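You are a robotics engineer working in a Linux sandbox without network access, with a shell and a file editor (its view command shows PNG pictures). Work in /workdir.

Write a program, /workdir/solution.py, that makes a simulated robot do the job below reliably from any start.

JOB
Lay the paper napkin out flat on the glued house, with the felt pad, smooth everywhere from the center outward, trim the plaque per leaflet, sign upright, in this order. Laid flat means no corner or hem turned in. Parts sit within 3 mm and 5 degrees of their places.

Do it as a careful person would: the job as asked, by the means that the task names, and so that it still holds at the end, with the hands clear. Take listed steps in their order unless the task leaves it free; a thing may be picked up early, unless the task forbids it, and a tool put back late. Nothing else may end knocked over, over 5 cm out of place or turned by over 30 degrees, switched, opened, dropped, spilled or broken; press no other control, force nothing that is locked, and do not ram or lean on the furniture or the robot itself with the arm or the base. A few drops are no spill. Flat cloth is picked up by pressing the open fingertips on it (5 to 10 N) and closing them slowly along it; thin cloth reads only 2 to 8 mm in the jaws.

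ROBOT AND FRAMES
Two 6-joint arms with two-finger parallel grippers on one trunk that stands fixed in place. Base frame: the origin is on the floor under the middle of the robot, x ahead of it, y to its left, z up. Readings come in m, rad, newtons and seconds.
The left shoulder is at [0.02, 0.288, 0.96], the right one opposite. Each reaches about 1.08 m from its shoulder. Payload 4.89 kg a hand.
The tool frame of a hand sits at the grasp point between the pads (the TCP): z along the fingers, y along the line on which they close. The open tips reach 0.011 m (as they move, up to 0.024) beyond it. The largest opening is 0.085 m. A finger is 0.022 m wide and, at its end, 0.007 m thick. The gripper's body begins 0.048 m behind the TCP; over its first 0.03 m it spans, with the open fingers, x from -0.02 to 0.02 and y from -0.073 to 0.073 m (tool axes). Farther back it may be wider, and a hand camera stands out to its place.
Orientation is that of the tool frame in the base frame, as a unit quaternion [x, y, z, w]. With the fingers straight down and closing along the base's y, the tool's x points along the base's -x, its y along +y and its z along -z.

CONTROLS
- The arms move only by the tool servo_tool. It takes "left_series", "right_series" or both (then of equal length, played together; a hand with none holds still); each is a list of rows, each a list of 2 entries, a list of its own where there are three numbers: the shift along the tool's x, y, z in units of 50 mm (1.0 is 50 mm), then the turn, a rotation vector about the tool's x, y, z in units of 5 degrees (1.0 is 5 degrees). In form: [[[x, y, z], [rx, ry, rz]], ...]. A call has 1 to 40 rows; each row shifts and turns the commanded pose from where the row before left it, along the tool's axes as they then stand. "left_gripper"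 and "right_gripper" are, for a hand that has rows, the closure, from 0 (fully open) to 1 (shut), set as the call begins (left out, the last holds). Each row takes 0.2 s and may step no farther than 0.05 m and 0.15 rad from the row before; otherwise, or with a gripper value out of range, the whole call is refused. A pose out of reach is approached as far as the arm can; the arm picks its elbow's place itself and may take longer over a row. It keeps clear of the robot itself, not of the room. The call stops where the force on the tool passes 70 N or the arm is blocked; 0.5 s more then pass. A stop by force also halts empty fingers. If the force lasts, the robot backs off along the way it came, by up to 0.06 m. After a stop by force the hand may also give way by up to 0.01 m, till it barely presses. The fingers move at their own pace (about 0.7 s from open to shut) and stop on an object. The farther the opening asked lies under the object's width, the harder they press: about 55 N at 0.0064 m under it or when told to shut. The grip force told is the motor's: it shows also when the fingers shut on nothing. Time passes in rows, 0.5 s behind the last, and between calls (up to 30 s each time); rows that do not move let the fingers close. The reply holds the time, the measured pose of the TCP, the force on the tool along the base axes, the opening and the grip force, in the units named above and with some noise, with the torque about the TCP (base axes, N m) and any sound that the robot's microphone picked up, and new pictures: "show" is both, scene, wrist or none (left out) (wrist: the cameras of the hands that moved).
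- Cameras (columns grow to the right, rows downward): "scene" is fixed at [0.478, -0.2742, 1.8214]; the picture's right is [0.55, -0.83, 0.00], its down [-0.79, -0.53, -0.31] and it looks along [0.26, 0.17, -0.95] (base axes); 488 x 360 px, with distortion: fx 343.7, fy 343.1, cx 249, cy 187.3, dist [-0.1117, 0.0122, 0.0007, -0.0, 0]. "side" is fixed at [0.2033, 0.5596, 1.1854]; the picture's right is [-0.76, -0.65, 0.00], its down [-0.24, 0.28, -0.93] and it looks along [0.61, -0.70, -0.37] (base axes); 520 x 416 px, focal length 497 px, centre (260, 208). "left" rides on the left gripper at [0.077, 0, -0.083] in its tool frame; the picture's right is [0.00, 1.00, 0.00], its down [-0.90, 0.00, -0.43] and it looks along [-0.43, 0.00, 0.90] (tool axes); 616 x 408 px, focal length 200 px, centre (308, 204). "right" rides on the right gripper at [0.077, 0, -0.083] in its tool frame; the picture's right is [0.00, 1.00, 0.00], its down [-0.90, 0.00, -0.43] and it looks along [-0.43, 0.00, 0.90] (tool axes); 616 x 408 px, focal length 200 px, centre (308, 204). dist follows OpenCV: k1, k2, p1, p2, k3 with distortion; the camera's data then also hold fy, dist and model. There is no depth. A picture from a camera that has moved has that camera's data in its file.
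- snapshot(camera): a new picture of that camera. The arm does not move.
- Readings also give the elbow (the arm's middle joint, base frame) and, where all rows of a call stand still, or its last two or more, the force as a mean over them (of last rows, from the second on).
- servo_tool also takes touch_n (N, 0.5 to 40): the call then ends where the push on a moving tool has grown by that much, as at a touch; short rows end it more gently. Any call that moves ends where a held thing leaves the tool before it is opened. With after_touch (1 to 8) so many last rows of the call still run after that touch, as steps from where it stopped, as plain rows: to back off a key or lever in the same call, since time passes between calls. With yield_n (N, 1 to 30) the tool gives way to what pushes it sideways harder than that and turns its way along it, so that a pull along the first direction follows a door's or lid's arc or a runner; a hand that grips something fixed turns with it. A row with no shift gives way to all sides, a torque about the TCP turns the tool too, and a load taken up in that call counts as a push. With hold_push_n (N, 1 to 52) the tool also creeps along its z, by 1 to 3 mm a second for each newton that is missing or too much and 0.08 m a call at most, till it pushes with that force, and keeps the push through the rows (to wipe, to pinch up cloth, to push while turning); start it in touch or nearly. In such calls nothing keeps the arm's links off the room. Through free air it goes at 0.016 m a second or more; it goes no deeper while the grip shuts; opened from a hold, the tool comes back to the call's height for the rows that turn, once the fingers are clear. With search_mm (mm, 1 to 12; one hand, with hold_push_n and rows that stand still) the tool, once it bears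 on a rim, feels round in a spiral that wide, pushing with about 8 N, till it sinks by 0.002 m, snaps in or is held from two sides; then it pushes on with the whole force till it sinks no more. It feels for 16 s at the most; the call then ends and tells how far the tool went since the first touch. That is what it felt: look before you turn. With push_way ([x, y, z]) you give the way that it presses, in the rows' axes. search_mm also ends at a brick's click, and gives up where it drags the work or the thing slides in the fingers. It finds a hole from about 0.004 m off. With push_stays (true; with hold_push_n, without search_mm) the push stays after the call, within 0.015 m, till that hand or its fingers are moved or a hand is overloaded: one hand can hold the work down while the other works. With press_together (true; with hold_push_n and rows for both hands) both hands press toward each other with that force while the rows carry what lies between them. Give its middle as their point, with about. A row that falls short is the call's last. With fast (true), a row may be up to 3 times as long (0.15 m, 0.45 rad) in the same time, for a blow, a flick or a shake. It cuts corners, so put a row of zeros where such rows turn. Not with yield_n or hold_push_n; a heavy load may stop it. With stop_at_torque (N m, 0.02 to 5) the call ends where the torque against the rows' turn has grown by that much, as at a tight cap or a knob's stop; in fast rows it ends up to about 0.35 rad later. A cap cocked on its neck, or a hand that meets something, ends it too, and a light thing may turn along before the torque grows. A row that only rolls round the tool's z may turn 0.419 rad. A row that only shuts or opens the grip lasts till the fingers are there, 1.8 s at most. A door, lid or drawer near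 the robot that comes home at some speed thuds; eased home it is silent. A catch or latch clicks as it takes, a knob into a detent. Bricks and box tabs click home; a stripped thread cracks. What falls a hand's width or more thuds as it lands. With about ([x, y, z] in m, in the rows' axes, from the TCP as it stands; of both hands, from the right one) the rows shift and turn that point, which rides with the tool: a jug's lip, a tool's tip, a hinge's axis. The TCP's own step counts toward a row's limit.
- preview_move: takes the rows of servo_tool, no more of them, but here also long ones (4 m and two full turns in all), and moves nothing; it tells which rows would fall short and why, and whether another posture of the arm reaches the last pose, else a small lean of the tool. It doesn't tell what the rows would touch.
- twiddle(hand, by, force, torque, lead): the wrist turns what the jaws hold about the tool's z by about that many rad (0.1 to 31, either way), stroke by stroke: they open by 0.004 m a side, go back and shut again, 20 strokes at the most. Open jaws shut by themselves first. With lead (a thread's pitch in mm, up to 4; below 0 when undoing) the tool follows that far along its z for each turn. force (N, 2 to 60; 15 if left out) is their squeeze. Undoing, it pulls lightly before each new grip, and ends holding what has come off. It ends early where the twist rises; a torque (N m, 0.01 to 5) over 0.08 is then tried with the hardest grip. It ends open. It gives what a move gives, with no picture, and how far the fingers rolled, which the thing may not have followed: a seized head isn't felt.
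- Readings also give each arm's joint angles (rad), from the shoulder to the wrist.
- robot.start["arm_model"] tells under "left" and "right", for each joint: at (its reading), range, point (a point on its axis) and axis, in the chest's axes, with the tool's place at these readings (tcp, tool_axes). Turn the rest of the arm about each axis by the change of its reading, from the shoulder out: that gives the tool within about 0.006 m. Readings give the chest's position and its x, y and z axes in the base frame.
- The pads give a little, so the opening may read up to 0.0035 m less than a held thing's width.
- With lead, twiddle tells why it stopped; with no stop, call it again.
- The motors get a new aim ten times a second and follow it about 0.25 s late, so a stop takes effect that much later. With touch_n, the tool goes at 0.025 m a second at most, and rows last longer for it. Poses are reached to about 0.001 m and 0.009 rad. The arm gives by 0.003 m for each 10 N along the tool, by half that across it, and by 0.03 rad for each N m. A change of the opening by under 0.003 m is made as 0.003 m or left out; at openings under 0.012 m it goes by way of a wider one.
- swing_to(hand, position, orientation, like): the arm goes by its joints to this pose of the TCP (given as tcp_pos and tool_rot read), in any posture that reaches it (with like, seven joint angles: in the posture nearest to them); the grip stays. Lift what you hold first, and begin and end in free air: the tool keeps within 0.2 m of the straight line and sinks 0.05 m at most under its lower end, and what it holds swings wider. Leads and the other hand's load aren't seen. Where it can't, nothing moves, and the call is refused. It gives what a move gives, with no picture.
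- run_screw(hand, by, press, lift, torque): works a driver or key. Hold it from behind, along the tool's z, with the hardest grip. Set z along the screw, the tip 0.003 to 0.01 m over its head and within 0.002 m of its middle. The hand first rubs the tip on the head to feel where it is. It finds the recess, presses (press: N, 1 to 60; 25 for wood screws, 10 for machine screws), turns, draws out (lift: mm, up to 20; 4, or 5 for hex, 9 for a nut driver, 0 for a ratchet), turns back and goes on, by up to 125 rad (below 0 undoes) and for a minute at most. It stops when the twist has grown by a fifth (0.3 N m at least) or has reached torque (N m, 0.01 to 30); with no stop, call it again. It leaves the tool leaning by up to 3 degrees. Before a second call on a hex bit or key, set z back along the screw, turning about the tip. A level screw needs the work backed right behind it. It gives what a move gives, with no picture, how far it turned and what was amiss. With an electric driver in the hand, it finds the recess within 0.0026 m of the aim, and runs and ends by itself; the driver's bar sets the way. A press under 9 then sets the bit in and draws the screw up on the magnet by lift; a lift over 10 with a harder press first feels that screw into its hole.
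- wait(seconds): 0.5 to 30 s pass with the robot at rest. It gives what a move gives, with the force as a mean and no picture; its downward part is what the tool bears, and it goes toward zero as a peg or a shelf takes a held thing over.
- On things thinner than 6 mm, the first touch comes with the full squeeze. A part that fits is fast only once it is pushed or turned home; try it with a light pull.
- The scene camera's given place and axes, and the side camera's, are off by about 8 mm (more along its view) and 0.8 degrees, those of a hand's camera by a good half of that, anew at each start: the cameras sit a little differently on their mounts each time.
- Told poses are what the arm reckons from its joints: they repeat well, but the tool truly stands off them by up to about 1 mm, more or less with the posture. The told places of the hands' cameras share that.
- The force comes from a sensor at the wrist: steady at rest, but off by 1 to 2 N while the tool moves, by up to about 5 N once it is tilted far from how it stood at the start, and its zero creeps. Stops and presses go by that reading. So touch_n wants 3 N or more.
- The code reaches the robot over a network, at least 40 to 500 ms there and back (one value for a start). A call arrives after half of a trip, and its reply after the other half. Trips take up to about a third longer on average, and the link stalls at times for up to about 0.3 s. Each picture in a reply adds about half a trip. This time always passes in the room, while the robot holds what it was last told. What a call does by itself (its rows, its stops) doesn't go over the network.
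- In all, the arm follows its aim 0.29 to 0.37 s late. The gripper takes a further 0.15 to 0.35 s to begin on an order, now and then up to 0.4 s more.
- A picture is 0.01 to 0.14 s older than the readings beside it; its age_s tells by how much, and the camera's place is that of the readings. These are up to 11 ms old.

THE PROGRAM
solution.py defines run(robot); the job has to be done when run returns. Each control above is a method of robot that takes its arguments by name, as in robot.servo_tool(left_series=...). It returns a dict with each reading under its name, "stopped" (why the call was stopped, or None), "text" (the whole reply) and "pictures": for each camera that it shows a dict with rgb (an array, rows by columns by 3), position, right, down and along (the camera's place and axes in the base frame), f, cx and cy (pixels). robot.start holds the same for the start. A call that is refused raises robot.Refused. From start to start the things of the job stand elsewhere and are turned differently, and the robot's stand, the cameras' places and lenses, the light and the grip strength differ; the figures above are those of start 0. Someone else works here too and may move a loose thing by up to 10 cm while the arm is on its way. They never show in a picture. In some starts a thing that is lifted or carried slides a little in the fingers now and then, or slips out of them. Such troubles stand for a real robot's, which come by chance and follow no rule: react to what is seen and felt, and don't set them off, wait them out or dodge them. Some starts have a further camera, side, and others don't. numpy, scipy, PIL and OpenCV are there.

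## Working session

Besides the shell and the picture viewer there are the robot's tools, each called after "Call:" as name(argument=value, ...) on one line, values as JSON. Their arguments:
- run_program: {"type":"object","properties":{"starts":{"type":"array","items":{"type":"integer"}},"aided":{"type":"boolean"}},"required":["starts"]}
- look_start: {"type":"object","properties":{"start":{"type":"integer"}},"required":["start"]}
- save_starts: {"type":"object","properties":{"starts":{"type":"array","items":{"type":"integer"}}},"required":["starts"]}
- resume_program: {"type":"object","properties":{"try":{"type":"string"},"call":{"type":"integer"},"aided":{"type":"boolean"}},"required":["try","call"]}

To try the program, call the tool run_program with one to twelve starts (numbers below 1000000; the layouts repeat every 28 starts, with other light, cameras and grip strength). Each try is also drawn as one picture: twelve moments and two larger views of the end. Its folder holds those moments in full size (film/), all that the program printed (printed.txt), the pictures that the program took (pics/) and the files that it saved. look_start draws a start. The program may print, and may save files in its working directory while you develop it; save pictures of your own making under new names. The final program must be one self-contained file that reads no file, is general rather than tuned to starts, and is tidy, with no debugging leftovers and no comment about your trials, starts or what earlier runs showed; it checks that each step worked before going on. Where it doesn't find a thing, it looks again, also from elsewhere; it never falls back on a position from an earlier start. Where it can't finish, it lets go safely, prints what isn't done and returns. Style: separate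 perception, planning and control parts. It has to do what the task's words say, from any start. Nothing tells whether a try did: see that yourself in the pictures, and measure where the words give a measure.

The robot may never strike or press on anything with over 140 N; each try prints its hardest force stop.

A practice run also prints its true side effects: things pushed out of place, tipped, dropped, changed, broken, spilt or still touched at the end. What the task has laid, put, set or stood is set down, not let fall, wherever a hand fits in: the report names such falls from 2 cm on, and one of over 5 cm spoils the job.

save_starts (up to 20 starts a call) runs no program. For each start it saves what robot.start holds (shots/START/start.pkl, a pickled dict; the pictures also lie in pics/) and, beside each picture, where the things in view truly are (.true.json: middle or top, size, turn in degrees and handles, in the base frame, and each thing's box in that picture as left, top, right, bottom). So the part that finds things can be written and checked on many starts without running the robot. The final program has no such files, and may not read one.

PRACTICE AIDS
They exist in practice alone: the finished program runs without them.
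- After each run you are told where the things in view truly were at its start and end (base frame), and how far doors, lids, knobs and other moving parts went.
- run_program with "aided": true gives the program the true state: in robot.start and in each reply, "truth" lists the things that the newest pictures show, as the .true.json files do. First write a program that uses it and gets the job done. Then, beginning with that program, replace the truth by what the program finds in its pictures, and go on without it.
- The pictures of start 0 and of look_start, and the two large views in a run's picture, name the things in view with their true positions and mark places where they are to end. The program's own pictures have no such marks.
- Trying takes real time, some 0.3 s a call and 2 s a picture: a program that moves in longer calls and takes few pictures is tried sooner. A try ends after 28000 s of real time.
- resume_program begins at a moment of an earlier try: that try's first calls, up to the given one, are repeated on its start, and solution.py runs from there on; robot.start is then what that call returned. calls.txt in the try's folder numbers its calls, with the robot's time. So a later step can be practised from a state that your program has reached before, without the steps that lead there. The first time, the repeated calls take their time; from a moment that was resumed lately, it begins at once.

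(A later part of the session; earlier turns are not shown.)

```bash
cd /workdir && cat src/d_kin.py src/e_plan.py
```

```text
# ======================================================================================
# Planning
# ======================================================================================

class Kinematics:
    """One arm in closed form: a waist, two long links in a plane, and a three-joint wrist."""

    def __init__(self, model, chest):
        points = np.array(model["point"]) + chest
        axes = np.array(model["axis"])
        tool = pose_of(np.array(model["tcp"]) + chest, np.array(model["tool_axes"]).T)
        self.shoulder = np.array([*points[0, :2], points[1, 2]])
        self.links = [np.linalg.norm(np.cross(points[j] - points[i], axes[1]))
                      for i, j in ((1, 3), (3, 4))]
        self.sideways = (points[6] - self.shoulder) @ axes[1]
        self.wrist_link = abs((points[6] - points[5]) @ axes[5])
        self.tool_length = (tool[:3, 3] - points[5]) @ tool[:3, 2]
        self.roll_limit = np.degrees(model["range"][6][1])

    def _wrist(self, position, pointing):
        """The wrist's centre, the axis of the long links' joints, and the axis between them."""
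        centre = position - self.tool_length * pointing
        x, y = centre[:2] - self.shoulder[:2]
        heading = np.arctan2(y, x) - np.arcsin(np.clip(self.sideways / np.hypot(x, y), -1, 1))
        hinge = np.array([-np.sin(heading), np.cos(heading), 0.0])
        return centre, hinge, unit(np.cross(pointing, hinge))

    def joints(self, pose):
        """The centres of the three wrist joints, from the tool inward."""
        centre, hinge, ahead = self._wrist(pose[:3, 3], pose[:3, 2])
        middle = centre - self.wrist_link * ahead
        return np.array([centre, middle, middle - self.sideways * hinge])

    def spare_reach(self, pose):
        return sum(self.links) - np.linalg.norm(self.joints(pose)[2] - self.shoulder)

    def roll(self, pose):
        """The last joint's angle from the middle of its range."""
        ahead = self._wrist(pose[:3, 3], pose[:3, 2])[2]
        return np.degrees(np.arctan2(ahead @ pose[:3, 1], -ahead @ pose[:3, 0]))

    def reaches(self, pose, spare=12 * MM):
        return self.spare_reach(pose) > spare and abs(self.roll(pose)) < self.roll_limit - 5

    def between(self, start, end, share):
        """A pose on the straight way from start to end that keeps the last joint in its range."""
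        position = start[:3, 3] + share * (end[:3, 3] - start[:3, 3])
        pointing = unit(start[:3, 2] + share * (end[:3, 2] - start[:3, 2]))
        roll = self.roll(start) + share * (self.roll(end) - self.roll(start))
        ahead = self._wrist(position, pointing)[2]
        x = -turned(np.radians(roll) * pointing) @ ahead
        return pose_of(position, np.column_stack([x, np.cross(pointing, x), pointing]))

@dataclass(eq=False)
class Thing:
    """A loose thing and where it was last seen."""
    shape: Shape
    pose: np.ndarray


@dataclass
class Bench:
    """What is known to be on the table."""
    plaque: dict          # its pose, as each hand has measured it
    loose: list
    clutter: np.ndarray   # points on top of other things
    inland: np.ndarray    # points of the table well away from its edges and from those things
    fitted: list = field(default_factory=list)

    @property
    def assembly(self):
        """The plaque and what has been put on it, as (shape, place on the plaque)."""
        return [(BOARD, np.eye(4)), (HOUSE, np.eye(4)), *self.fitted]

    def the(self, shape):
        return next(thing for thing in self.loose if thing.shape is shape)

    def move_plaque(self, motion):
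        self.plaque = {side: motion @ pose for side, pose in self.plaque.items()}

    def solids(self, side, but=None):
        return ([(shape, self.plaque[side] @ place) for shape, place in self.assembly]
                + [(thing.shape, thing.pose) for thing in self.loose if thing is not but])

    def tops(self, side, but=None):
        return np.vstack([transform(pose, shape.top) for shape, pose in self.solids(side, but)])


LEANS = (0, -8, 8, -16, 16, -24, 24, -32, -40)
HOVER = 40 * MM
SPREAD = 68 * MM  # of the fingers that hold the napkin down
GATHER = 19 * MM  # the width of napkin that a pinch gathers
PARKED = {"left": pose_of((0.48, 0.50, 1.10), hand_down(0)),
          "right": pose_of((0.48, -0.44, 1.10), hand_down(0))}


def gaps(boxes, pose, points, within=30 * MM):
    """How far the points that are near lie outside boxes given in the axes of a pose."""
    local = transform(inverse(pose), points)
    local = local[((local > boxes[:, 0].min(0) - within) & (local < boxes[:, 1].max(0) + within)).all(1)]
    outside = np.maximum(boxes[:, None, 0] - local, local - boxes[:, None, 1])
    apart = np.linalg.norm(np.maximum(outside, 0), axis=2) + np.minimum(outside.max(2), 0)
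    return np.append(apart.min(0), within)


@dataclass(eq=False)
class Grasp:
    """A hand's hold on a thing."""
    side: str
    thing: Thing
    grip: Grip
    tool: np.ndarray   # the tool's pose in the thing's axes
    opening: float     # of the fingers as they come and go
    cost: float


@dataclass
class Aim:
    """Somewhere to bring a thing: all the poses that it is to take there, the first foremost."""
    poses: list
    hands: tuple = HANDS
    cost: float = 0.0


def aims_at(shape, *poses, **options):
    return [Aim([pose @ turn for pose in poses], **options) for turn in shape.turns]


def grasps_of(thing, side):
    """The ways in which a hand may hold a thing. Upright ones and those with a good view cost least."""
    for grip, flip, lean in itertools.product(GRIPS[thing.shape], (0, 180), LEANS):
        axes, tip = hand_down(grip.yaw + flip, lean), tip_reach(grip.width * MM)
        lowest = axes @ [11 * MM * np.sign(lean), 0, tip]
        bearing = lowest if thing.shape is PAD else axes @ [0, 0, tip - 8 * MM]
        position = np.array([grip.x, grip.y, grip.tips]) * MM - [*bearing[:2], lowest[2]]
        cost = grip.cost + (lean / 20) ** 2 + (lean > 0) * lean / 25 + abs(lean) / 40
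        for play, extra in ((20 * MM, 0.0), (11 * MM, 0.5)):
            yield Grasp(side, thing, grip, pose_of(position, axes), min(grip.width * MM + play, 84 * MM),
                        cost + extra)


class Planner:
    """Chooses grasps, stopovers and routes that are in reach and keep the hands clear."""

    def __init__(self, bench, kinematics):
        self.bench, self.kinematics = bench, kinematics

    def strain(self, grasp, poses, tops):
        """The cost of holding the thing in these poses, and of coming straight down to them."""
        arm, boxes = self.kinematics[grasp.side], hand_boxes(grasp.opening)
        tools = [pose @ grasp.tool for pose in poses]
        if not all(arm.reaches(tool, 14 * MM) and arm.reaches(raised(tool, HOVER), 10 * MM) for tool in tools):
            return np.inf
        if np.linalg.norm(tools[0][:2, 3] - PARKED[other_hand(grasp.side)][:2, 3]) < 0.22:
            return np.inf
        crowding = 0.0
        tops = tops[tops[:, 2] > poses[0][2, 3] + (grasp.grip.tips - 1.5) * MM]
        for height in (0, 12 * MM, 25 * MM):
            known, other = (gaps(boxes, raised(tools[0], height), points)
                            for points in (tops, self.bench.clutter))
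            if known.min() < 1.5 * MM:
                return np.inf
            crowding = max(crowding, (ramp(known, 8 * MM, 0) ** 2).sum() / 12
                           + (ramp(other, 12 * MM, 0) ** 2).sum() / 4)
        return crowding + ramp(abs(arm.roll(tools[0])), 150, 170)

    def best_aim(self, grasp, aims, tops=None):
        """The cost and the aim that suit a grasp best."""
        tops = self.bench.tops(grasp.side, grasp.thing) if tops is None else tops
        options = [(aim.cost + self.strain(grasp, aim.poses, tops), aim) for aim in aims
                   if grasp.side in aim.hands]
        return min(options, key=lambda option: option[0], default=(np.inf, None))

    def transfer(self, thing, aims, hands=HANDS, limit=np.inf):
        """The cheapest way to an aim in one grasp: (cost, grasp, pose of the thing to take it in)."""
        best = (limit, None, None)
        for side in hands:
            tops = self.bench.tops(side, thing)
            for grasp in sorted(grasps_of(thing, side), key=lambda grasp: grasp.cost):
                if grasp.cost >= best[0]:
                    break
                taking, start = self.best_aim(grasp, aims_at(thing.shape, thing.pose), tops)
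                if grasp.cost + taking < best[0]:
                    cost = grasp.cost + taking + self.best_aim(grasp, aims, tops)[0]
                    if cost < best[0]:
                        best = (cost, grasp, start.poses[0])
        return best

    def free_spots(self, thing, count=3):
        """Roomy spots on the table that are near to both arms."""
        spots = self.bench.inland[::7]
        room = cKDTree(np.vstack([self.bench.tops("left", thing), self.bench.clutter])[:, :2])
        remoteness = np.max([np.linalg.norm(spots - arm.shoulder[:2], axis=1)
                             for arm in self.kinematics.values()], axis=0)
        room = room.query(spots)[0] - thing.shape.radius
        costs = 3 * ramp(room, 35 * MM, 0) + 10 * np.maximum(remoteness - 0.85, 0) + 9 * (room < 8 * MM)
        for _ in range(count):
            spot = spots[costs.argmin()]
            yield spot
            costs[np.linalg.norm(spots - spot, axis=1) < 0.1] = np.inf

    def stopovers(self, thing, aims):
        """Aims on the table from which the thing can be brought on to one of the given aims."""
        found, stood = [], thing.pose
        for spot in list(self.free_spots(thing)):
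            for yaw in np.arange(0, 360 / thing.shape.symmetry, 45):
                thing.pose = upright(*spot, TABLE, yaw)
                cost, grasp, _ = self.transfer(thing, aims, limit=12.0)
                if grasp:
                    found += aims_at(thing.shape, thing.pose, cost=cost)
        thing.pose = stood
        return found

    def route(self, side, start, goal, opening, grasp=None):
        """Poses that lead up, across and down, no higher than is needed to keep clear."""
        arm = self.kinematics[side]
        points = np.vstack([self.bench.tops(side, grasp and grasp.thing), self.bench.clutter])
        bodies = [(hand_boxes(opening), np.eye(4))]
        if grasp:
            corners = grasp.thing.shape.corners
            bodies.append((np.array([[corners.min(0), corners.max(0) + 0.1 * UP]]), inverse(grasp.tool)))
        count = int(distance(start, goal) / 0.012 + abs(arm.roll(goal) - arm.roll(start)) / 8) + 2
        best = (-np.inf, [goal])
        for height in min(start[2, 3], goal[2, 3]) + np.arange(0, 0.2, 0.015):
            up, over = (raised(end, max(height - end[2, 3], 0)) for end in (start, goal))
            if min(arm.spare_reach(up), arm.spare_reach(over)) < 4 * MM:
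                break
            gap = min(gaps(boxes, arm.between(up, over, share) @ place, points).min()
                      for share in np.linspace(0, 1, count) for boxes, place in bodies)
            if gap > best[0] + 1 * MM:
                best = (gap, [up, over, goal])
            if gap > 12 * MM:
                break
        return best[1]

    def way_in(self, shape, place):
        """A small shift on the plaque that keeps a part clear of its neighbours while it is lowered."""
        rims = np.vstack([transform(pose, other.top) for other, pose in self.bench.assembly[1:]])
        rims = transform(inverse(place), rims)[:, :2]
        rims = rims[outline_distance(shape.outline, rims) < 12 * MM]

        def room(shift):
            apart = outline_distance(shape.outline, rims - shift @ place[:2, :2])
            return np.append(apart, 7 * MM).min() - 0.2 * np.linalg.norm(shift)
        shift = max(Area.around(np.zeros(2), 4 * MM, 2 * MM).points.reshape(-1, 2), key=room)
        return upright(*shift)

    def pinch(self, napkin):
        """The grasp for the napkin, and the pose of the hand that lays it on the house."""
        options = []
        for side, flip, lean in itertools.product(HANDS, (0, 180), (0, 4, 8, 12, 16)):
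            arm, tips = self.kinematics[side], upright(PINCH.x * MM, PINCH.y * MM)
            above = pose_of(tip_reach(GATHER) * UP, hand_down(PINCH.yaw + flip))
            down = self.bench.plaque[side] @ raised(tips, HOUSE_TOP)
            down[:3, :3] = leaning(down[:2, 3] - arm.shoulder[:2], lean) @ down[:3, :3]
            poses = [napkin.pose @ tips @ above, down @ above]
            if all(arm.reaches(raised(pose, height), 8 * MM) for pose in poses for height in (0, 0.1)):
                cost = lean + flip / 180 + 2 * (side == "right")
                options.append((cost, Grasp(side, napkin, PINCH, tips @ above, GATHER, cost), poses[1]))
        if not options:
            raise Trouble("the napkin or the house is out of reach")
        return min(options, key=lambda option: option[0])[1:]

    def viewpoint(self, side, target, height, yaw=0.0, lean=0.0):
        """A pose in reach, leaning about as asked, from which the hand's camera looks on a point."""
        for change in sorted(range(-40, 45, 5), key=abs):
            ahead = turned(np.radians(yaw) * UP)[:, 0] * np.tan(np.radians(lean + change + 8))
            pose = camera_at(target + height * (UP - ahead), yaw, lean + change)
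            if self.kinematics[side].reaches(pose):
                return pose
        return None


def camera_at(position, yaw, lean):
    """The pose of a hand that puts its camera in a position."""
    axes = hand_down(yaw, lean)
    return pose_of(np.array(position) - axes @ CAMERA, axes)


class Smoothing:
    """Where the pad goes on the house. Each hand rubs the half on its side while the other holds."""
    CENTRE = np.array([0, -12]) * MM
    RIM = mirrored((44, -74), (44, 20), (0, 69))

    def __init__(self, bench):
        self.bench = bench
        self.yaw = 90 * round(-yaw_of(bench.plaque["left"]) / 90)
        self.leftward = upright(yaw=self.yaw)[:2, 1]

    def toward(self, side):
        return self.leftward if side == "left" else -self.leftward

    def pad_at(self, side, spot):
        return self.bench.plaque[side] @ upright(*spot, HOUSE_TOP + NAPKIN.height, self.yaw)

    def dabs(self):
        """Spots in rings round the centre that pat the whole napkin down, the innermost first."""
        ends = along_outline(self.RIM, 50 * MM) - self.CENTRE
        spots = [0 * ends[0], *(share * end for share in (0.5, 0.88) for end in ends)]
        return self.CENTRE + sorted(spots, key=np.linalg.norm)

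    def strokes(self, side):
        """The ends of a hand's strokes from the centre, those straight away from the holder first."""
        outward, ends = self.toward(side), along_outline(self.RIM, 30 * MM) - self.CENTRE
        ends = ends[ends @ outward > -12 * MM]
        ends += np.maximum(8 * MM - ends @ outward, 0)[:, None] * outward
        return self.CENTRE + sorted(ends, key=lambda end: -unit(end) @ outward)

    def aims(self, side, spots):
        poses = [self.pad_at(side, spot) for spot in (self.CENTRE, *spots)]
        return aims_at(PAD, *poses, hands=(side,))

    def holding(self, side):
        """The pose of a hand that lies low on its own side, its spread fingertips on the napkin."""
        outward = self.toward(side)
        spot = np.array([0, -20 * MM]) + outward * (43 * MM if abs(outward[0]) > 0.5 else 46 * MM)
        axes = hand_down(np.degrees(np.arctan2(outward[1], outward[0])), -62)
        tips = axes @ [-11 * MM, 0, tip_reach(SPREAD)]
        return self.bench.plaque[side] @ pose_of([*spot, HOUSE_TOP] - tips, axes)
```

```bash
cd /workdir && cat src/f_arm.py src/g_work.py
```

```text
# ======================================================================================
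# Control
# ======================================================================================

ROW_TIME = 0.2
STILL = [[0, 0, 0], [0, 0, 0]]


class Link:
    """The robot and its newest readings."""

    def __init__(self, robot):
        self.robot = robot
        self.readings = dict(robot.start)

    def servo(self, **arguments):
        reply = self.robot.servo_tool(**arguments)
        self.readings.update(reply)
        return reply["stopped"] or ""


class Arm:
    """Moves one hand and takes pictures with its camera."""

    def __init__(self, link, side):
        start = link.robot.start
        self.link, self.side = link, side
        self.kinematics = Kinematics(start["arm_model"][side], np.array(start["chest position"]))
        self.eye = Eye(inverse(self.pose) @ camera_pose(start["pictures"][side]))
        self.grasp = None

    def reading(self, name):
        return self.link.readings[f"{self.side}_{name}"]

    @property
    def pose(self):
        rotation = Rotation.from_quat(self.reading("tool_rot")).as_matrix()
        return pose_of(self.reading("tcp_pos"), rotation)

    @property
    def opening(self):
        return self.reading("width")

    @property
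    def holds(self):
        """Whether the fingers press on something as wide as what they took."""
        width = self.grasp.grip.width * MM
        wide = max(width - 8 * MM, width / 2) < self.opening < width + 6 * MM
        return wide and self.reading("finger_force") > 0.3

    def look(self):
        picture = self.link.robot.snapshot(camera=self.side)["pictures"][self.side]
        return View(picture, self.eye, self.opening)

    def rows_to(self, goal, speed):
        start = self.pose
        for count in itertools.count(int(distance(start, goal) / speed / ROW_TIME) + 1):
            poses = [self.kinematics.between(start, goal, k / count) for k in range(1, count + 1)]
            steps = [inverse(a) @ b for a, b in zip([start, *poses], poses)]
            if max(np.linalg.norm(turn_of(step)) for step in steps) < min(0.14, 0.06 + 0.6 * speed):
                return [[list(step[:3, 3] / 0.05), list(np.degrees(turn_of(step)) / 5)] for step in steps]

    def play(self, rows, opening=None, **options):
        """Runs the rows and tells whether they ended at a touch."""
        if opening is not None:
            options[self.side + "_gripper"] = float(np.clip(1 - opening / FULL_OPENING, 0, 1))
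        for first in range(0, len(rows), 40):
            stopped = self.link.servo(**{self.side + "_series": rows[first:first + 40]}, **options)
            if self.grasp and not self.holds:
                raise Dropped(f"the {self.grasp.thing.shape.name} slipped from the {self.side} hand")
            if "left the tool" in stopped:
                return False
            if stopped and not {"touch_n", "search_mm"} & set(options):
                raise Trouble(f"the {self.side} arm was stopped: {stopped}")
            if stopped:
                return True
        return False

    def move(self, goal, speed=0.2, opening=None, within=3 * MM):
        """Goes straight to a pose, and corrects what is left of the way if that is too much."""
        for attempt in range(3):
            there = distance(self.pose, goal) < within and angle_between(self.pose, goal) < 500 * within
            if there and (attempt or opening is None):
                return
            self.play(self.rows_to(goal, speed) + [STILL], opening)
        if distance(self.pose, goal) > 10 * MM:
            raise Trouble(f"the {self.side} arm doesn't get where it is sent")

    def rise(self, height, speed=0.08):
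        self.move(raised(self.pose, height), speed)

    def set_opening(self, opening):
        self.play([STILL] * 5, opening)

    def close_gently(self, width):
        """Shuts the fingers on a thing of that width with a few newtons."""
        asked = width - 1.1 * MM
        for _ in range(5):
            self.set_opening(asked)
            squeeze = self.reading("finger_force")
            note("gentle", "%.2f" % (asked / MM), self.opening, squeeze)
            if 1.0 < squeeze < 6.0:
                return
            self.set_opening(asked + 6 * MM)
            asked += 0.15 * MM * np.sign(squeeze - 3.0)

    def feel_to(self, goal, force, speed=0.01):
        """Goes slowly toward a pose and tells whether something was touched on the way."""
        return self.play(self.rows_to(goal, speed), touch_n=force)

    def press(self, force, seconds, **options):
        """Presses straight down."""
        self.press_along(force, [STILL] * round(seconds / ROW_TIME), **options)

    def press_along(self, force, rows, **options):
        self.play(rows, hold_push_n=force, push_way=list(-self.pose[2, :3]), **options)


SWEEP = (("left", 0.62, 0.42, 8), ("right", 0.62, -0.12, 8), ("right", 0.76, -0.30, -8),
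         ("right", 0.62, -0.48, 8), ("left", 0.76, 0.24, -8), ("left", 0.62, 0.06, 8))
ROUND_VIEWS = ((0.26, 0, 10), (0.20, -90, -5), (0.17, 0, 0), (0.20, 75, 15), (0.24, 170, -15))
FOUND = 0.4


class Hands:
    """Finds things on the table, takes them and puts them down."""

    def __init__(self, robot):
        link = Link(robot)
        self.arms = {side: Arm(link, side) for side in HANDS}
        self.bench = None
        self.planner = Planner(None, {side: arm.kinematics for side, arm in self.arms.items()})

    # ---- Getting about

    def travel(self, arm, goal, opening=None, speed=0.2):
        widest = max(arm.opening, opening or 0)
        for pose in self.planner.route(arm.side, arm.pose, goal, widest, arm.grasp):
            upward = np.linalg.norm((pose - arm.pose)[:2, 3]) < 3 * MM
            arm.move(pose, min(speed, 0.1) if upward else speed, None if upward else opening)
        if opening and abs(arm.opening - opening) > 3 * MM:
            arm.set_opening(opening)

    def park(self, side):
        if distance(self.arms[side].pose, PARKED[side]) > 0.02:
            self.travel(self.arms[side], PARKED[side])

    def alone(self, side):
        """The arm of a side, with the other one out of its way."""
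        self.park(other_hand(side))
        return self.arms[side]

    # ---- Looking

    def sweep(self):
        """Views of the whole table from high above it."""
        views = []
        for side, x, y, lean in SWEEP:
            self.arms[side].move(camera_at((x, y, 1.13), 0, lean), opening=FULL_OPENING)
            views.append(self.arms[side].look())
        return views

    def survey(self):
        """Finds the plaque, learns from it how the cameras sit, and then finds everything else."""
        views = self.sweep()
        own = {side: [view for view in views if view.eye is arm.eye] for side, arm in self.arms.items()}
        for side, arm in self.arms.items():
            arm.eye.wood = table_tint(own[side])
        houses = sightings(HOUSE, views, WORKTOP, count=2)
        if not houses:
            raise Trouble("the plaque was not found")
        plaque = {side: self.calibrate(side, houses[0].pose, own[side]) for side in HANDS}
        found = find_things(views, plaque["left"])
        clutter = survey_clutter(views, [(BOARD, plaque["left"]), (HOUSE, plaque["left"]), *found],
                                 plaque["left"])
        self.bench = self.planner.bench = Bench(plaque, [Thing(*item) for item in found], *clutter)

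    def calibrate(self, side, plaque, far_views):
        """Looks at the plaque from all round; its pose as this hand measures it."""
        arm, views = self.arms[side], []
        for height, yaw, lean in ROUND_VIEWS:
            yaw *= -1 if side == "left" else 1
            pose = self.planner.viewpoint(side, plaque[:3, 3] + HOUSE_TOP * UP, height, yaw, lean)
            if pose is not None:
                arm.move(pose)
                views.append(arm.look())
        house, board = (HOUSE, np.eye(4)), (BOARD, np.eye(4))
        fit = fit_pose([house], plaque, views, searches=(16, 8, 4, 2), calibrate=True)
        fit = fit_pose([house, board], fit.pose, views + far_views, searches=(4, 2, 2), calibrate=True)
        note("calib", side, "%.2f" % fit.support, truth_error(HOUSE, fit.pose))
        if fit.support < FOUND:
            raise Trouble("the plaque could not be measured")
        if side == "left":
            arm.move(PARKED[side])
        return fit.pose

    def look_on(self, point, height, side=None):
        """A view from above a point, by the hand that is nearest to it unless one is asked for."""
        side = side or HANDS[int(point[1] < 0.04)]
        for side in (side, other_hand(side)):
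            pose = self.planner.viewpoint(side, point, height)
            if pose is not None:
                self.travel(self.alone(side), pose, FULL_OPENING)
                return self.arms[side].look()
        raise Trouble("a spot is out of sight")

    def locate(self, thing, side=None):
        """Measures from near by where a thing lies. If it isn't there, it is looked for."""
        for _ in range(4):
            expected = thing.pose
            view = self.look_on(expected[:3, 3], 0.20, side)
            area = Area.around(expected[:3, 3], 0.16, 2 * MM)
            fits = sightings(thing.shape, [view], area, count=2, avoid=self.bench.solids("left", thing))
            note("locate", thing.shape.name, [("%.2f" % fit.support, truth_error(thing.shape, fit.pose)) for fit in fits])
            if fits and fits[0].support > FOUND:
                thing.pose = read_marking(thing.shape, fits[0].pose, view)
                if distance(thing.pose, expected) < 40 * MM:
                    return
            else:
                self.search(thing)
                side = None
        raise Trouble(f"the {thing.shape.name} was not found")

    def search(self, thing):
        """Looks all over the table for a thing that isn't where it was thought to be."""
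        for side in HANDS:
            self.park(side)
        avoid = self.bench.solids("left", thing)
        fits = sightings(thing.shape, self.sweep(), WORKTOP, avoid=avoid)
        fits = [fit for fit in fits if distance(fit.pose, thing.pose) > 20 * MM]
        if fits:
            thing.pose = fits[0].pose

    def still_there(self, arm, thing):
        """Whether the hand's camera shows the thing where it was. If so, it is measured anew."""
        view = arm.look()
        fit = fit_pose([(thing.shape, np.eye(4))], thing.pose, [view], searches=(10, 5, 2, 2))
        note("there", thing.shape.name, "%.2f" % fit.support, brief(inverse(thing.pose) @ fit.pose), truth_error(thing.shape, fit.pose))
        if fit.support < FOUND or distance(fit.pose, thing.pose) > 6 * MM:
            return False
        thing.pose = read_marking(DISC, fit.pose, view) if thing.shape is DISC else fit.pose
        return True

    def follow_plaque(self, side=None):
        """Measures the plaque anew from above it, for it slides easily. Gives the view."""
        view = self.look_on(self.bench.plaque["left"][:3, 3] + HOUSE_TOP * UP, 0.21, side)
        side = next(side for side, arm in self.arms.items() if arm.eye is view.eye)
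        fit = fit_pose(self.bench.assembly, self.bench.plaque[side], [view], searches=(14, 8, 4, 2, 2))
        note("follow", side, "%.2f" % fit.support, brief(inverse(self.bench.plaque[side]) @ fit.pose), truth_error(HOUSE, fit.pose), napkin_truth())
        self.bench.move_plaque(fit.pose @ inverse(self.bench.plaque[side]))
        return view

    # ---- Taking and putting down

    def fetch(self, thing, aims):
        """Takes a thing in a grasp that suits one of the aims, by way of a stopover if need be."""
        for _ in range(6):
            grasp = self.planner.transfer(thing, aims)[1]
            self.locate(thing, grasp and grasp.side)
            cost, grasp, pose = self.planner.transfer(thing, aims)
            stopovers = self.planner.stopovers(thing, aims) if cost > 3.5 else []
            detour = self.planner.transfer(thing, stopovers, limit=cost - 2.5)
            if detour[1]:
                _, grasp, pose = detour
            if not grasp:
                raise Trouble(f"there is no way to take the {thing.shape.name}")
            note("fetch", thing.shape.name, grasp.side, grasp.grip, "lean %.0f cost %.1f" % (np.degrees(np.arcsin(-grasp.tool[2, 0])), cost), "via" if detour[1] else "")
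            thing.pose = pose
            if self.take(grasp):
                if not detour[1]:
                    return self.arms[grasp.side]
                self.set_down(self.arms[grasp.side], stopovers)
        raise Trouble(f"the {thing.shape.name} could not be taken")

    def take(self, grasp):
        """Takes a thing and lifts it a little. False if it has moved or wasn't caught."""
        arm, thing = self.alone(grasp.side), grasp.thing
        above = thing.shape.height - grasp.grip.tips * MM + 12 * MM
        self.travel(arm, raised(thing.pose @ grasp.tool, above), grasp.opening, 0.15)
        if self.still_there(arm, thing):
            arm.move(raised(thing.pose @ grasp.tool, above - 6 * MM), 0.03)
            down = not arm.feel_to(thing.pose @ grasp.tool, 6, 0.025)
            if down and self.still_there(arm, thing) and self.grip(arm, grasp):
                arm.rise(15 * MM, 0.05)
                self.check_hold(arm)
                return True
        self.let_go(arm, grasp)
        return False

    def grip(self, arm, grasp):
        if grasp.thing.shape is PAD:
            arm.close_gently(grasp.grip.width * MM)
        else:
            arm.set_opening(0)
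        grasp.tool = inverse(grasp.thing.pose) @ arm.pose
        arm.grasp = grasp
        note("grip", arm.opening, arm.reading("finger_force"))
        return arm.holds

    def check_hold(self, arm):
        """Measures how the thing sits in the fingers."""
        view, grasp = arm.look(), arm.grasp
        fit = fit_held(grasp.thing.shape, view.tool @ inverse(grasp.tool), view)
        note("  true", truth_error(grasp.thing.shape, fit.pose))
        if fit.support > FOUND:
            grasp.tool = inverse(fit.pose) @ view.tool
        return view

    def let_go(self, arm, grasp):
        arm.grasp = None
        arm.set_opening(grasp.opening)
        arm.rise(HOVER)

    def set_down(self, arm, aims):
        """Sets the thing in hand on the table, at the aim that suits its grasp best."""
        grasp = arm.grasp
        cost, aim = self.planner.best_aim(grasp, aims)
        if cost == np.inf:
            raise Trouble(f"there is nowhere to put the {grasp.thing.shape.name}")
        self.travel(arm, raised(aim.poses[0] @ grasp.tool, 15 * MM), speed=0.12)
        self.check_hold(arm)
        arm.move(raised(aim.poses[0] @ grasp.tool, 6 * MM), 0.04)
        arm.feel_to(raised(aim.poses[0] @ grasp.tool, -6 * MM), 4)
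        grasp.thing.pose = aim.poses[0]
        self.let_go(arm, grasp)
```

```bash
cd /workdir && cat src/h_paper.py src/i_trim.py dev/debug.py dev/run_paper.py dev/run_parts.py dev/lib.py dev/show.py
```

```text
class Paperer:
    """Lays the napkin on the house and smooths it."""

    def __init__(self, hands):
        self.hands, self.bench, self.planner = hands, hands.bench, hands.planner
        self.napkin = self.bench.the(NAPKIN)
        self.pad = self.bench.the(PAD)

    def lay(self):
        for _ in range(4):
            self.hands.locate(self.napkin, "left")
            grasp, down = self.planner.pinch(self.napkin)
            arm = self.hands.alone(grasp.side)
            if self.pinch_up(arm, grasp):
                break
        else:
            raise Trouble("the napkin could not be picked up")
        arm.rise(0.116, 0.1)
        note("lifted", arm.opening, arm.look() and napkin_truth())
        arm.move(raised(down, arm.pose[2, 3] - down[2, 3]), 0.1)
        note("over", arm.opening, arm.look() and napkin_truth())
        arm.move(raised(down, 10 * MM), 0.05, within=0.7 * MM)
        note("low", arm.opening, arm.look() and napkin_truth())
        arm.feel_to(raised(down, -10 * MM), 3)
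        arm.press(4, 0.6)
        arm.grasp = None
        for opening in (GATHER / 2, GATHER):
            arm.press(4, 0.6, opening=opening)
        arm.rise(48 * MM, 0.05)
        self.bench.loose.remove(self.napkin)
        self.hands.follow_plaque(arm.side)

    def pinch_up(self, arm, grasp):
        """Gathers a fold of the napkin between the fingertips; tells whether they have it."""
        self.hands.travel(arm, raised(self.napkin.pose @ grasp.tool, 45 * MM), GATHER, 0.15)
        for height in (9 * MM, 6 * MM):
            if not self.hands.still_there(arm, self.napkin):
                return False
            arm.move(raised(self.napkin.pose @ grasp.tool, height), 0.05, within=0.7 * MM)
        arm.feel_to(raised(self.napkin.pose @ grasp.tool, -10 * MM), 3)
        arm.press(5, 1.2)
        for opening in (GATHER * 2 / 3, GATHER / 3, 0):
            arm.press(5, 0.6, opening=opening)
        arm.grasp = grasp
        note("pinch", arm.side, arm.opening, feel(arm, self.napkin.pose @ grasp.tool))
        if not arm.holds:
            self.hands.let_go(arm, grasp)
        return arm.grasp is not None

    def smooth(self):
        plan = Smoothing(self.bench)
        arm = self.hands.fetch(self.pad, plan.aims("left", [*plan.strokes("left"), *plan.dabs()]))
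        self.home = self.pad.pose
        self.pat_down(arm, plan)
        self.rub_half(arm, plan)
        aims = plan.aims("right", plan.strokes("right"))
        self.hands.set_down(arm, self.planner.stopovers(self.pad, aims))
        self.hands.follow_plaque(arm.side)
        arm = self.hands.fetch(self.pad, aims)
        self.rub_half(arm, plan)
        aims = aims_at(PAD, self.home)
        if self.planner.best_aim(arm.grasp, aims)[0] > 3:
            self.hands.set_down(arm, self.planner.stopovers(self.pad, aims))
            arm = self.hands.fetch(self.pad, aims)
        self.hands.set_down(arm, aims)
        self.hands.follow_plaque(arm.side)

    def hand_at(self, arm, plan, spot):
        """The pose of the hand when the pad in it rests on a spot of the house."""
        poses = [plan.pad_at(arm.side, spot) @ turn @ arm.grasp.tool for turn in PAD.turns]
        return min(poses, key=lambda pose: angle_between(pose, arm.pose))

    def bring_over(self, arm, plan, spots):
        aim = self.planner.best_aim(arm.grasp, plan.aims(arm.side, spots))[1]
        self.hands.travel(arm, raised(aim.poses[0] @ arm.grasp.tool, HOVER), speed=0.12)
        self.hands.check_hold(arm)

    def pat_down(self, arm, plan):
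        self.bring_over(arm, plan, plan.dabs())
        for spot in plan.dabs():
            down = self.hand_at(arm, plan, spot)
            arm.move(raised(down, 25 * MM), 0.1)
            arm.move(raised(down, 2 * MM), 0.06)
            arm.press(8, 1.2)
            note("dab", spot / MM, feel(arm, down), arm.reading("finger_force"))
            arm.rise(25 * MM)
        note("patted", arm.look() and napkin_truth())

    def rub_half(self, arm, plan):
        holder, ends = self.hands.arms[other_hand(arm.side)], plan.strokes(arm.side)
        self.bring_over(arm, plan, ends)
        aside = raised(self.hand_at(arm, plan, plan.CENTRE + 0.08 * plan.toward(arm.side)), HOVER)
        arm.move(aside, 0.1)
        hold = plan.holding(holder.side)
        self.hands.travel(holder, raised(hold, HOVER), SPREAD, 0.15)
        holder.move(raised(hold, 7 * MM), 0.05, within=1 * MM)
        holder.feel_to(raised(hold, -10 * MM), 4)
        holder.press(6, 1.0, push_stays=True)
        note("hold", feel(holder, hold), holder.look() and napkin_truth())
        for end in ends:
            down = self.hand_at(arm, plan, plan.CENTRE)
            arm.move(raised(down, 15 * MM), 0.1)
            arm.move(raised(down, 2 * MM), 0.05)
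            arm.press(4, 1.0)
            way = self.hand_at(arm, plan, end) - down
            arm.press_along(4, arm.rows_to(shifted(arm.pose, way[:3, 3]), 0.022))
            state = feel(arm, self.hand_at(arm, plan, end))
            arm.rise(15 * MM)
            note("stroke", end / MM, state, arm.reading("finger_force"), np.array(holder.reading("ft_force")), holder.look() and napkin_truth())
        arm.move(aside, 0.1)
        holder.rise(HOVER, 0.05)
        self.hands.park(holder.side)


class Trimmer:
    """Pushes the trimmings onto their pegs."""

    def __init__(self, hands):
        self.hands, self.bench, self.planner = hands, hands.bench, hands.planner

    def aims(self, shape, place, side="left"):
        return aims_at(shape, self.bench.plaque[side] @ place)

    def fit(self, shape, place):
        aims = self.aims(shape, place)
        things = [thing for thing in self.bench.loose if thing.shape is shape]
        thing = min(things, key=lambda thing: self.planner.transfer(thing, aims)[0])
        arm = self.hands.fetch(thing, aims)
        grasp = arm.grasp
        for _ in range(3):
            if self.insert(arm, place):
                break
        self.hands.let_go(arm, grasp)
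        self.bench.loose.remove(thing)
        self.bench.fitted.append((shape, place))
        view = self.hands.follow_plaque(arm.side)
        fit = fit_pose([(shape, np.eye(4))], self.bench.plaque[arm.side] @ place, [view], searches=(4, 2, 2))
        note("FITTED", shape.name, "%.2f" % fit.support, brief(inverse(self.bench.plaque[arm.side] @ place) @ fit.pose), truth_place(shape, place))

    def seat(self, arm, place):
        """The pose of the hand when the part in it is home."""
        cost, aim = self.planner.best_aim(arm.grasp, self.aims(arm.grasp.thing.shape, place, arm.side))
        return aim.poses[0] @ arm.grasp.tool

    def insert(self, arm, place):
        grasp = arm.grasp
        beside = self.planner.way_in(grasp.thing.shape, place) @ place
        self.hands.travel(arm, raised(self.seat(arm, beside), HOVER), speed=0.12)
        self.hands.check_hold(arm)
        seat = self.seat(arm, place)
        arm.move(raised(self.seat(arm, beside), HOVER - 4 * MM), 0.03, within=1 * MM)
        if arm.feel_to(raised(self.seat(arm, beside), PEG_HEIGHT + 5 * MM), 4, 0.02):
            note("bump", feel(arm, seat))
            return False
        arm.move(raised(seat, PEG_HEIGHT + 4 * MM), 0.02, within=0.5 * MM)
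        over = feel(arm, seat)
        arm.feel_to(seat, 4)
        touch = feel(arm, seat)
        arm.press(12, 1.6)
        note("over", over, "touch", touch, "press", feel(arm, seat))
        if arm.pose[2, 3] > seat[2, 3] + 4 * MM:
            arm.press(12, 1, search_mm=4)
            note("search", feel(arm, seat))
        if arm.pose[2, 3] > seat[2, 3] + 4 * MM:
            return False
        arm.press(3, 1.0)
        return True


import pickle
np.set_printoptions(precision=1,suppress=True,linewidth=200)
TRUTH={}; LOG=[]; CLOCK=[0]; NOTES=open('notes.txt','w')
NAMES={'chimney':CHIMNEY,'roof slat':SLAT,'flat tree':TREE,'star':STAR,'snowflake disc':DISC,'noel sign':SIGN,'felt pad':PAD,'plaque':HOUSE,'paper napkin':NAPKIN}
def note(*a): print('%4.0f p%d'%(CLOCK[0],len(LOG)),*a,file=NOTES,flush=True)
def brief(d): return '(%.1f %.1f %.1f | %.1f %.1f %.1f)'%(*d[:3,3]*1e3,*np.degrees(turn_of(d)))
def truth_pose(t):
    sh=NAMES[t['name']]
    if sh is NAPKIN:
        C=np.array(t['own_corners']); d=C[1]+C[2]-C[0]-C[3]; yaw=np.degrees(np.arctan2(d[1],d[0]))
        return upright(*C[:,:2].mean(0),C[:,2].min(),yaw)@upright(0,0.030)
    off=(sh.outline.max(0)+sh.outline.min(0))/2 if sh is not HOUSE else np.zeros(2)
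    return upright(*t['centre'][:2],t['foot_top_z'][0],t['yaw'])@upright(*-off)
def truth_error(shape,pose):
    T=[t for t in TRUTH.get('now',[]) if NAMES.get(t['name']) is shape]
    if not T: return ''
    t=min(T,key=lambda t:distance(truth_pose(t),pose)); d=inverse(truth_pose(t))@pose; per=360/shape.symmetry
    return '[%.1f %.1f %.1f yaw%.1f tilt%s]'%(*(pose-truth_pose(t))[:3,3]*1e3,(yaw_of(d)+per/2)%per-per/2,t.get('tilt'))
def truth_place(shape,place):
    return truth_error(shape,truth_pose(TRUTH['plaque'])@place) if 'plaque' in TRUTH else ''
def napkin_truth():
    T=[t for t in TRUTH.get('now',[]) if t['name']=='paper napkin']
    if not T or 'plaque' not in TRUTH: return ''
    t=T[0]; P=truth_pose(TRUTH['plaque']); Q=transform(inverse(P),t['own_corners'])*1e3; d=inverse(P)@truth_pose(t)
    return 'nap d%s rot%.0f L%s z%s top%.0f open%s'%(d[:2,3]*1e3,yaw_of(d),np.round(np.linalg.norm(Q-np.roll(Q,-1,0),axis=1)-108).astype(int),np.round(Q[:,2]-38).astype(int),t['top_z']*1e3-778,t['lies_open'])
def feel(arm,seat):
    r=arm.link.readings; snd=[l for l in r['text'].split('\n') if 'sound' in l or 'click' in l or 'heard' in l]
    return '%s rot%.1f F%s %s'%((arm.pose-seat)[:3,3]*1e3,angle_between(arm.pose,seat),np.array(arm.reading('ft_force')),snd or '')
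class Spy:
    def __init__(s,r): s.r=r; s.start=r.start; s.Refused=r.Refused; s.see(r.start)
    def see(s,r):
        if r.get('truth'):
            TRUTH['now']=r['truth']
            for t in r['truth']:
                if t['name']=='plaque': TRUTH['plaque']=t
        CLOCK[0]=r.get('clock',CLOCK[0]); return r
    def snapshot(s,**k): return s.see(s.r.snapshot(**k))
    def servo_tool(s,**k):
        r=s.see(s.r.servo_tool(**k))
        if r['stopped'] and 'as much as' not in r['stopped']: note('STOP',r['stopped'])
        if 'thud' in r['text']: note('THUD')
        return r
_look=Arm.look
def look(self):
    v=_look(self); LOG.append(dict(side=self.side,rgb=cv2.imencode('.png',v.rgb.astype(np.uint8))[1],told=v.told,f=v.focal,c=v.centre,opening=v.opening,truth=TRUTH.get('now'),eye=self.eye.__dict__,
        held=self.grasp and (self.grasp.thing.shape.name,self.grasp.tool.copy()))); return v
Arm.look=look
_run=run
def run(robot):
    try: _run(Spy(robot))
    finally: pickle.dump(LOG,open('log.pkl','wb'))
def run(robot):
    hands=Hands(robot); hands.survey()
    p=Paperer(hands); p.lay(); p.smooth()
    for side in HANDS: hands.park(side)
def run(robot):
    hands=Hands(robot); hands.survey()
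    note([(t.shape.name[:4],(t.pose[:2,3]*100).round().tolist()) for t in hands.bench.loose])
    tr=Trimmer(hands)
    for shape,place in PLACES: tr.fit(shape,place)
    for side in HANDS: hands.park(side)
import glob as _g
exec(''.join(open(f).read() for f in sorted(_g.glob('/workdir/src/[a-e]_*.py')))+open('/workdir/dev/data.py').read())
import time
def mkviews(D):
    eyes={}; V=[]
    for e in D['log']:
        h=e['side']
        if h not in eyes: eyes[h]=Eye(inverse(e['tool'])@camera_pose(e['picture']))
        v=View(e['picture'],eyes[h],e['opening']); v.tag=e['tag']; v.side=h; V.append(v)
    for h in eyes: eyes[h].wood=table_tint([v for v in V if v.side==h and v.tag=='survey'])
    return eyes,V
def err(shape,p,T):
    d=inverse(T)@p; per=360/shape.symmetry
    return d[:2,3]*1e3,(yaw_of(d)+per/2)%per-per/2
def calibrated(D,show=False):
    eyes,V=mkviews(D); P={}; I=np.eye(4)
    f=sightings(HOUSE,[v for v in V if v.tag=='survey'],WORKTOP,count=2)[0]
    for h in HANDS:
        g=fit_pose([(HOUSE,I)],f.pose,[v for v in V if v.side==h and v.tag=='calib'],searches=(16,8,4,2),calibrate=True)
        g=fit_pose([(HOUSE,I),(BOARD,I)],g.pose,[v for v in V if v.side==h and v.tag in('calib','survey')],searches=(4,2,2),calibrate=True)
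        P[h]=g.pose; T=[T for s,T in D['things'] if s is HOUSE][0]
        if show: print(h,eyes[h].wood.round(2),'%.2f %.2f'%(f.support,g.support),'cam',(eyes[h].error[:3,3]*1e3).round(1),np.degrees(turn_of(eyes[h].error)).round(2),'house',np.round(g.pose[:2,3]*1e3-T[:2,3]*1e3,1),'%.2f'%err(HOUSE,g.pose,T)[1])
    return eyes,V,P
def cached(d):
    import os
    if not os.path.exists(d+'/cal.pkl'):
        D=load(d); eyes,V,P=calibrated(D); pickle.dump(({h:eyes[h].error for h in eyes},P),open(d+'/cal.pkl','wb'))
    D=load(d); eyes,V=mkviews(D); E,P=pickle.load(open(d+'/cal.pkl','rb'))
    for h in eyes: eyes[h].error=E[h]
    return D,eyes,V,P
def overlay(v,things,s=2,mask=True):
    im=cv2.resize(v.rgb[...,::-1].astype(np.uint8),None,fx=s,fy=s,interpolation=cv2.INTER_CUBIC); cl=v.clear()
    if mask:
        c,_=cv2.findContours(cv2.resize(v.clear(0),None,fx=s,fy=s,interpolation=cv2.INTER_NEAREST),cv2.RETR_LIST,cv2.CHAIN_APPROX_NONE); cv2.drawContours(im,c,-1,(0,255,255),1)
    for sh,T in things:
        for p in contour(sh,T,v,cl)[1]: cv2.circle(im,tuple(np.round((p*s-0.5)*16).astype(int)),12,(255,0,255),-1,shift=4)
    return im
def sheet(ims,cols,name='v/a.png'):
    H=max(i.shape[0] for i in ims); W=max(i.shape[1] for i in ims); M=np.zeros((-(-len(ims)//cols)*H,cols*W,3),np.uint8)
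    for k,i in enumerate(ims): M[k//cols*H:k//cols*H+i.shape[0],k%cols*W:k%cols*W+i.shape[1]]=i if i.ndim==3 else i[...,None]
    cv2.imwrite('/workdir/'+name,M)
SHAPES={s.name:s for s in NAMES.values()}
def logviews(d):
    V=[]
    for e in pickle.load(open(glob.glob('/workdir/runs/'+d)[0]+'/log.pkl','rb')):
        v=View.__new__(View); t=e['told']
        View.__init__(v,dict(rgb=cv2.imdecode(e['rgb'],1),position=t[:3,3],right=t[:3,0],down=t[:3,1],along=t[:3,2],f=e['f'],cx=e['c'][0],cy=e['c'][1]),Eye(**e['eye']),e['opening'])
        v.side=e['side']; v.truth=e['truth']; v.held=e['held']; V.append(v)
    return V
exec(open('/workdir/dev/lib.py').read())
V=logviews(sys.argv[1]); ims=[]
for p in map(int,sys.argv[3:]):
    v=V[p-1]; th=[(SHAPES[v.held[0]],v.tool@inverse(v.held[1]))] if v.held else []
    im=overlay(v,th,1,False); cv2.putText(im,'p%d'%p,(5,20),0,0.6,(0,255,0),2); ims.append(im)
sheet(ims,int(sys.argv[2]))
```

View /workdir/start0/pics/000_scene.png

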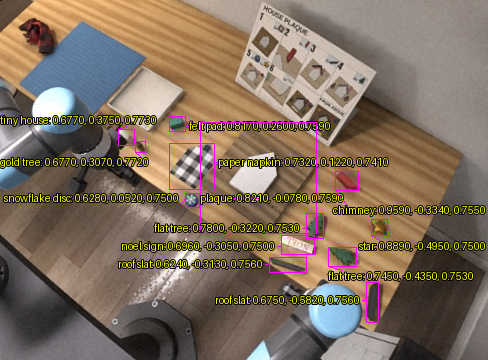

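```bash
cd /workdir && ls runs | tail -5 && cat runs/049*/notes.txt | cut -c1-230 && cat dev/data.py && ls runs/049*/
```

```text
047_start49
047_start59
047_start69
048_start3
049_start5
  30 p11 calib left 0.71 [0.9 0.3 0.0 yaw0.1 tilt0]
  55 p16 calib right 0.60 [0.7 -1.2 0.0 yaw0.1 tilt0]
  70 p17 locate napkin [('0.82', '[1.0 0.1 0.0 yaw0.2 tiltNone]'), ('0.32', '[-85.2 0.1 0.0 yaw-179.8 tiltNone]')]
  72 p18 there napkin 0.78 (-0.6 0.2 0.0 | 0.0 0.0 0.2) [1.2 0.7 0.0 yaw0.4 tiltNone]
  74 p19 there napkin 0.76 (0.1 -0.3 0.0 | 0.0 0.0 0.1) [0.9 0.6 0.0 yaw0.5 tiltNone]
  90 p19 pinch left 0.0018 [-0.1 -0.6  1.2] rot0.4 F[-0.8  0.6  5.1] 
  92 p20 lifted 0.0018 nap d[-203.6  -30.1] rot1 L[-37 -11  -5  -1] z[42 61 60 56] top86 open0.85
  95 p21 over 0.0018 nap d[-1.  -9.3] rot2 L[-46 -12  -3  -5] z[45 57 51 50] top86 open0.82
  98 p22 low 0.0018 nap d[ 7.9 -6.3] rot-9 L[-29  -3  -6   2] z[ 0  9 -2  0] top21 open0.97
 108 p23 follow left 0.55 (0.2 0.0 0.0 | 0.0 0.0 0.0) [0.9 0.1 0.0 yaw0.1 tilt0] nap d[ 3.5 -3.5] rot-3 L[-11  -2   0   0] z[ 0 14  0  0] top16 open1.0
 111 p24 locate felt pad [('0.57', '[0.5 0.9 0.0 yaw0.5 tilt0]')]
 111 p24 fetch felt pad left Grip(x=0, y=0, yaw=0, width=28, tips=4, cost=0.0) lean -0 cost 0.0 
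 116 p25 there felt pad 0.53 (-2.2 -0.5 0.0 | 0.0 0.0 -1.0) [2.6 0.1 0.0 yaw-0.4 tilt0]
 119 p26 there felt pad 0.52 (0.2 0.2 0.0 | 0.0 0.0 -0.2) [2.3 0.1 0.0 yaw-0.6 tilt0]
 122 p26 STOP stopped in row 5 (left hand): the held thing left the tool; the commanded pose is now the measured one
 122 p26 gentle 26.90 0.0367 0.0
 126 p26 STOP stopped in row 5 (left hand): the held thing left the tool; the commanded pose is now the measured one
 126 p26 gentle 26.75 0.0357 1.7
 126 p26 grip 0.0357 1.7
 134 p27 locate felt pad [('0.60', '[0.6 1.0 0.0 yaw1.1 tilt0]')]
 134 p27 fetch felt pad left Grip(x=0, y=0, yaw=0, width=28, tips=4, cost=0.0) lean -0 cost 0.0 
 139 p28 there felt pad 0.62 (2.0 -0.2 0.0 | 0.0 0.0 -0.9) [-0.8 2.3 0.0 yaw0.2 tilt0]
 143 p29 there felt pad 0.51 (-2.0 -0.5 0.0 | 0.0 0.0 -0.1) [1.1 1.5 0.0 yaw0.1 tilt0]
 145 p29 gentle 26.90 0.028 2.9
 145 p29 grip 0.028 2.9
 147 p30 held felt pad 0.29 0.44 (5.4 1.7 0.0 | -0.0 -0.0 0.5) (4.9 1.1 -4.8 | -0.3 0.8 -0.7)
 147 p30   true [-1.6 3.4 -4.5 yaw-0.6 tilt0]
 152 p31 held felt pad 0.49 0.61 (-0.1 0.3 -0.0 | 0.0 0.0 0.8) (4.6 0.2 -1.3 | -0.0 -12.0 0.6)
 152 p31   true [10.0 -0.2 -5.9 yaw-0.4 tilt1]
 157 p31 dab [  0. -12.] [-0.  -1.1 -7. ] rot0.6 F[-0.2 -1.2  6.2]  19.8
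 164 p31 dab [ 22.  -19.5] [ 0.4 -0.9 -7.4] rot0.2 F[-1.  -1.2  8.3]  19.4
 171 p31 dab [-22.  -19.5] [ 1.8 -0.8 -7.2] rot0.1 F[ 2.  -0.4  7.3]  19.6
 178 p31 dab [22.  4.] [ 0.2  0.  -7.2] rot0.3 F[-1.2  0.9  5.7]  19.9
 184 p31 dab [-22.   4.] [-0.2 -1.7 -7.2] rot0.4 F[-0.9 -1.6  7.7]  19.5
 191 p31 dab [11.  16.2] [ 2.  -0.3 -7.2] rot0.4 F[2.9 0.5 7.8]  20.1
 198 p31 dab [-11.   16.3] [ 0.5 -0.2 -7.2] rot0.5 F[-1.9  0.2  7. ]  19.8
 204 p31 dab [  0. -43.] [-0.1  0.1 -7.4] rot0.3 F[-1.8  1.7  9.1]  19.3
 211 p31 dab [ 22. -43.] [ 0.5 -0.1 -7.5] rot0.5 F[-3.3  2.7 11.7]  19.9
 218 p31 dab [-22. -43.] [-0.6 -0.3 -7.6] rot0.4 F[-1.2  0.1  7.7]  19.8
 226 p31 dab [ 0.  28.5] [ 1.4  0.5 -7.3] rot0.4 F[2.3 0.3 7.2]  19.5
 233 p31 dab [ 38.7 -25.2] [ 0.6  0.  -7.4] rot0.4 F[-1.6  1.4  7.6]  19.7
 240 p31 dab [-38.7 -25.2] [ 0.4 -0.1 -7.3] rot0.3 F[0.  0.4 8.6]  19.4
 248 p31 dab [38.7 16.2] [ 1.8 -0.1 -7.3] rot0.6 F[3.2 0.7 6.7]  19.3
 255 p31 dab [-38.7  16.2] [-0.1  0.1 -7.3] rot0.6 F[-1.6  1.1  8.7]  19.3
 262 p31 dab [19.4 37.7] [ 2.5  0.3 -7.2] rot0.6 F[ 2.5 -0.7  7.8]  19.9
 269 p31 dab [-19.4  37.7] [ 1.7 -0.7 -7.2] rot0.2 F[ 2.6 -0.4  7.9]  19.4
 277 p31 dab [  0.  -66.6] [-0.3  0.5 -7.8] rot0.4 F[-1.7  1.7  8.6]  19.6
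 284 p31 dab [ 38.7 -66.6] [ 0.6 -0.  -7.7] rot0.3 F[-1.8  1.2  8.5]  19.6
 291 p31 dab [-38.7 -66.6] [ 0.4  0.4 -7.9] rot0.6 F[-2.3  0.6  8.5]  19.7
 299 p31 dab [ 0.  59.3] [ 1.3  0.1 -7.4] rot0.2 F[0.9 1.7 7. ]  19.6
 301 p32 patted nap d[ 5.4 25.8] rot-74 L[ -9 -19 -24 -29] z[1 5 6 3] top26 open0.81
 308 p33 held felt pad 0.67 0.83 (-2.9 0.5 -0.0 | -0.0 -0.0 0.2) (-1.8 0.5 -0.6 | 0.1 -2.1 -0.0)
 308 p33   true [-4.2 -0.1 -7.7 yaw-0.1 tilt0]
 320 p34 hold [0.6 0.2 0.1] rot0.6 F[-0.7  2.3  6.1]  nap d[ 5.4 25.8] rot-74 L[ -9 -19 -24 -29] z[1 5 5 3] top24 open0.82
 329 p35 stroke [-44.   -3.5] [ 0.5 -0.7 -7.8] rot0.2 F[ 0.3 -0.4  3.9]  19.9 [0.  2.1 5.8] nap d[ 5.  27.6] rot-78 L[-15 -23 -44 -34] z[ 5 20  4 14] top24 open0.67
 337 p36 stroke [-44. -27.] [ 0.6  0.  -7.7] rot0.3 F[0.1 0.3 2. ]  20.0 [0.  2.4 6.5] nap d[ 4.5 24.3] rot-82 L[-11 -16 -48 -36] z[ 7  6  6 14] top25 open0.67
 346 p37 stroke [-44.  20.] [-0.2 -0.6 -7.5] rot0.2 F[-1.3 -0.8  3.8]  20.1 [0.8 2.5 6.2] nap d[ 4.6 28.4] rot-79 L[-21 -18 -54 -28] z[ 5 11  7 15] top26 open0.59
 356 p38 stroke [-44.  -50.5] [ 0.8 -0.1 -7.9] rot0.6 F[2.3 0.9 1.9]  19.4 [1.2 1.8 6.4] nap d[ 3.7 27.8] rot-79 L[-20 -17 -54 -29] z[ 9  5  7 14] top27 open0.61
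 365 p38 STOP stopped in row 18 (left hand): the force on the tool passed its limit at 70 N (the readings are from after the stop); the commanded pose is now the measured one
import pickle,glob,sys
np.set_printoptions(precision=4,suppress=True,linewidth=200)
NAMES={'chimney':CHIMNEY,'roof slat':SLAT,'flat tree':TREE,'star':STAR,'snowflake disc':DISC,'noel sign':SIGN,'felt pad':PAD,'plaque':HOUSE,'paper napkin':NAPKIN}
def truth_pose(t):
    sh=NAMES[t['name']]
    if sh is NAPKIN:
        C=np.array(t['own_corners']); d=C[1]+C[2]-C[0]-C[3]; yaw=np.degrees(np.arctan2(d[1],d[0]))
        return upright(*C[:,:2].mean(0),TABLE if C[0,2]<0.76 else 0.778,yaw)@upright(0,0.030)
    off=(sh.outline.max(0)+sh.outline.min(0))/2 if sh is not HOUSE else np.zeros(2)
    return upright(*t['centre'][:2],t['foot_top_z'][0],t['yaw'])@upright(*-off)
def load(d):
    D=pickle.load(open(d+'/data.pkl','rb')); T={}
    for e in D['log']:
        for t in e['truth']:
            if t['name'] in NAMES: T[(t['name'],tuple(np.round(t['centre'],2)))]=(NAMES[t['name']],truth_pose(t))
    D['things']=list(T.values()); return D
RUNS=sorted(glob.glob('runs/046_*')+glob.glob('runs/047_*'))
calls.txt
film
film.png
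log.pkl
notes.txt
pics
printed.txt
solution.py
```

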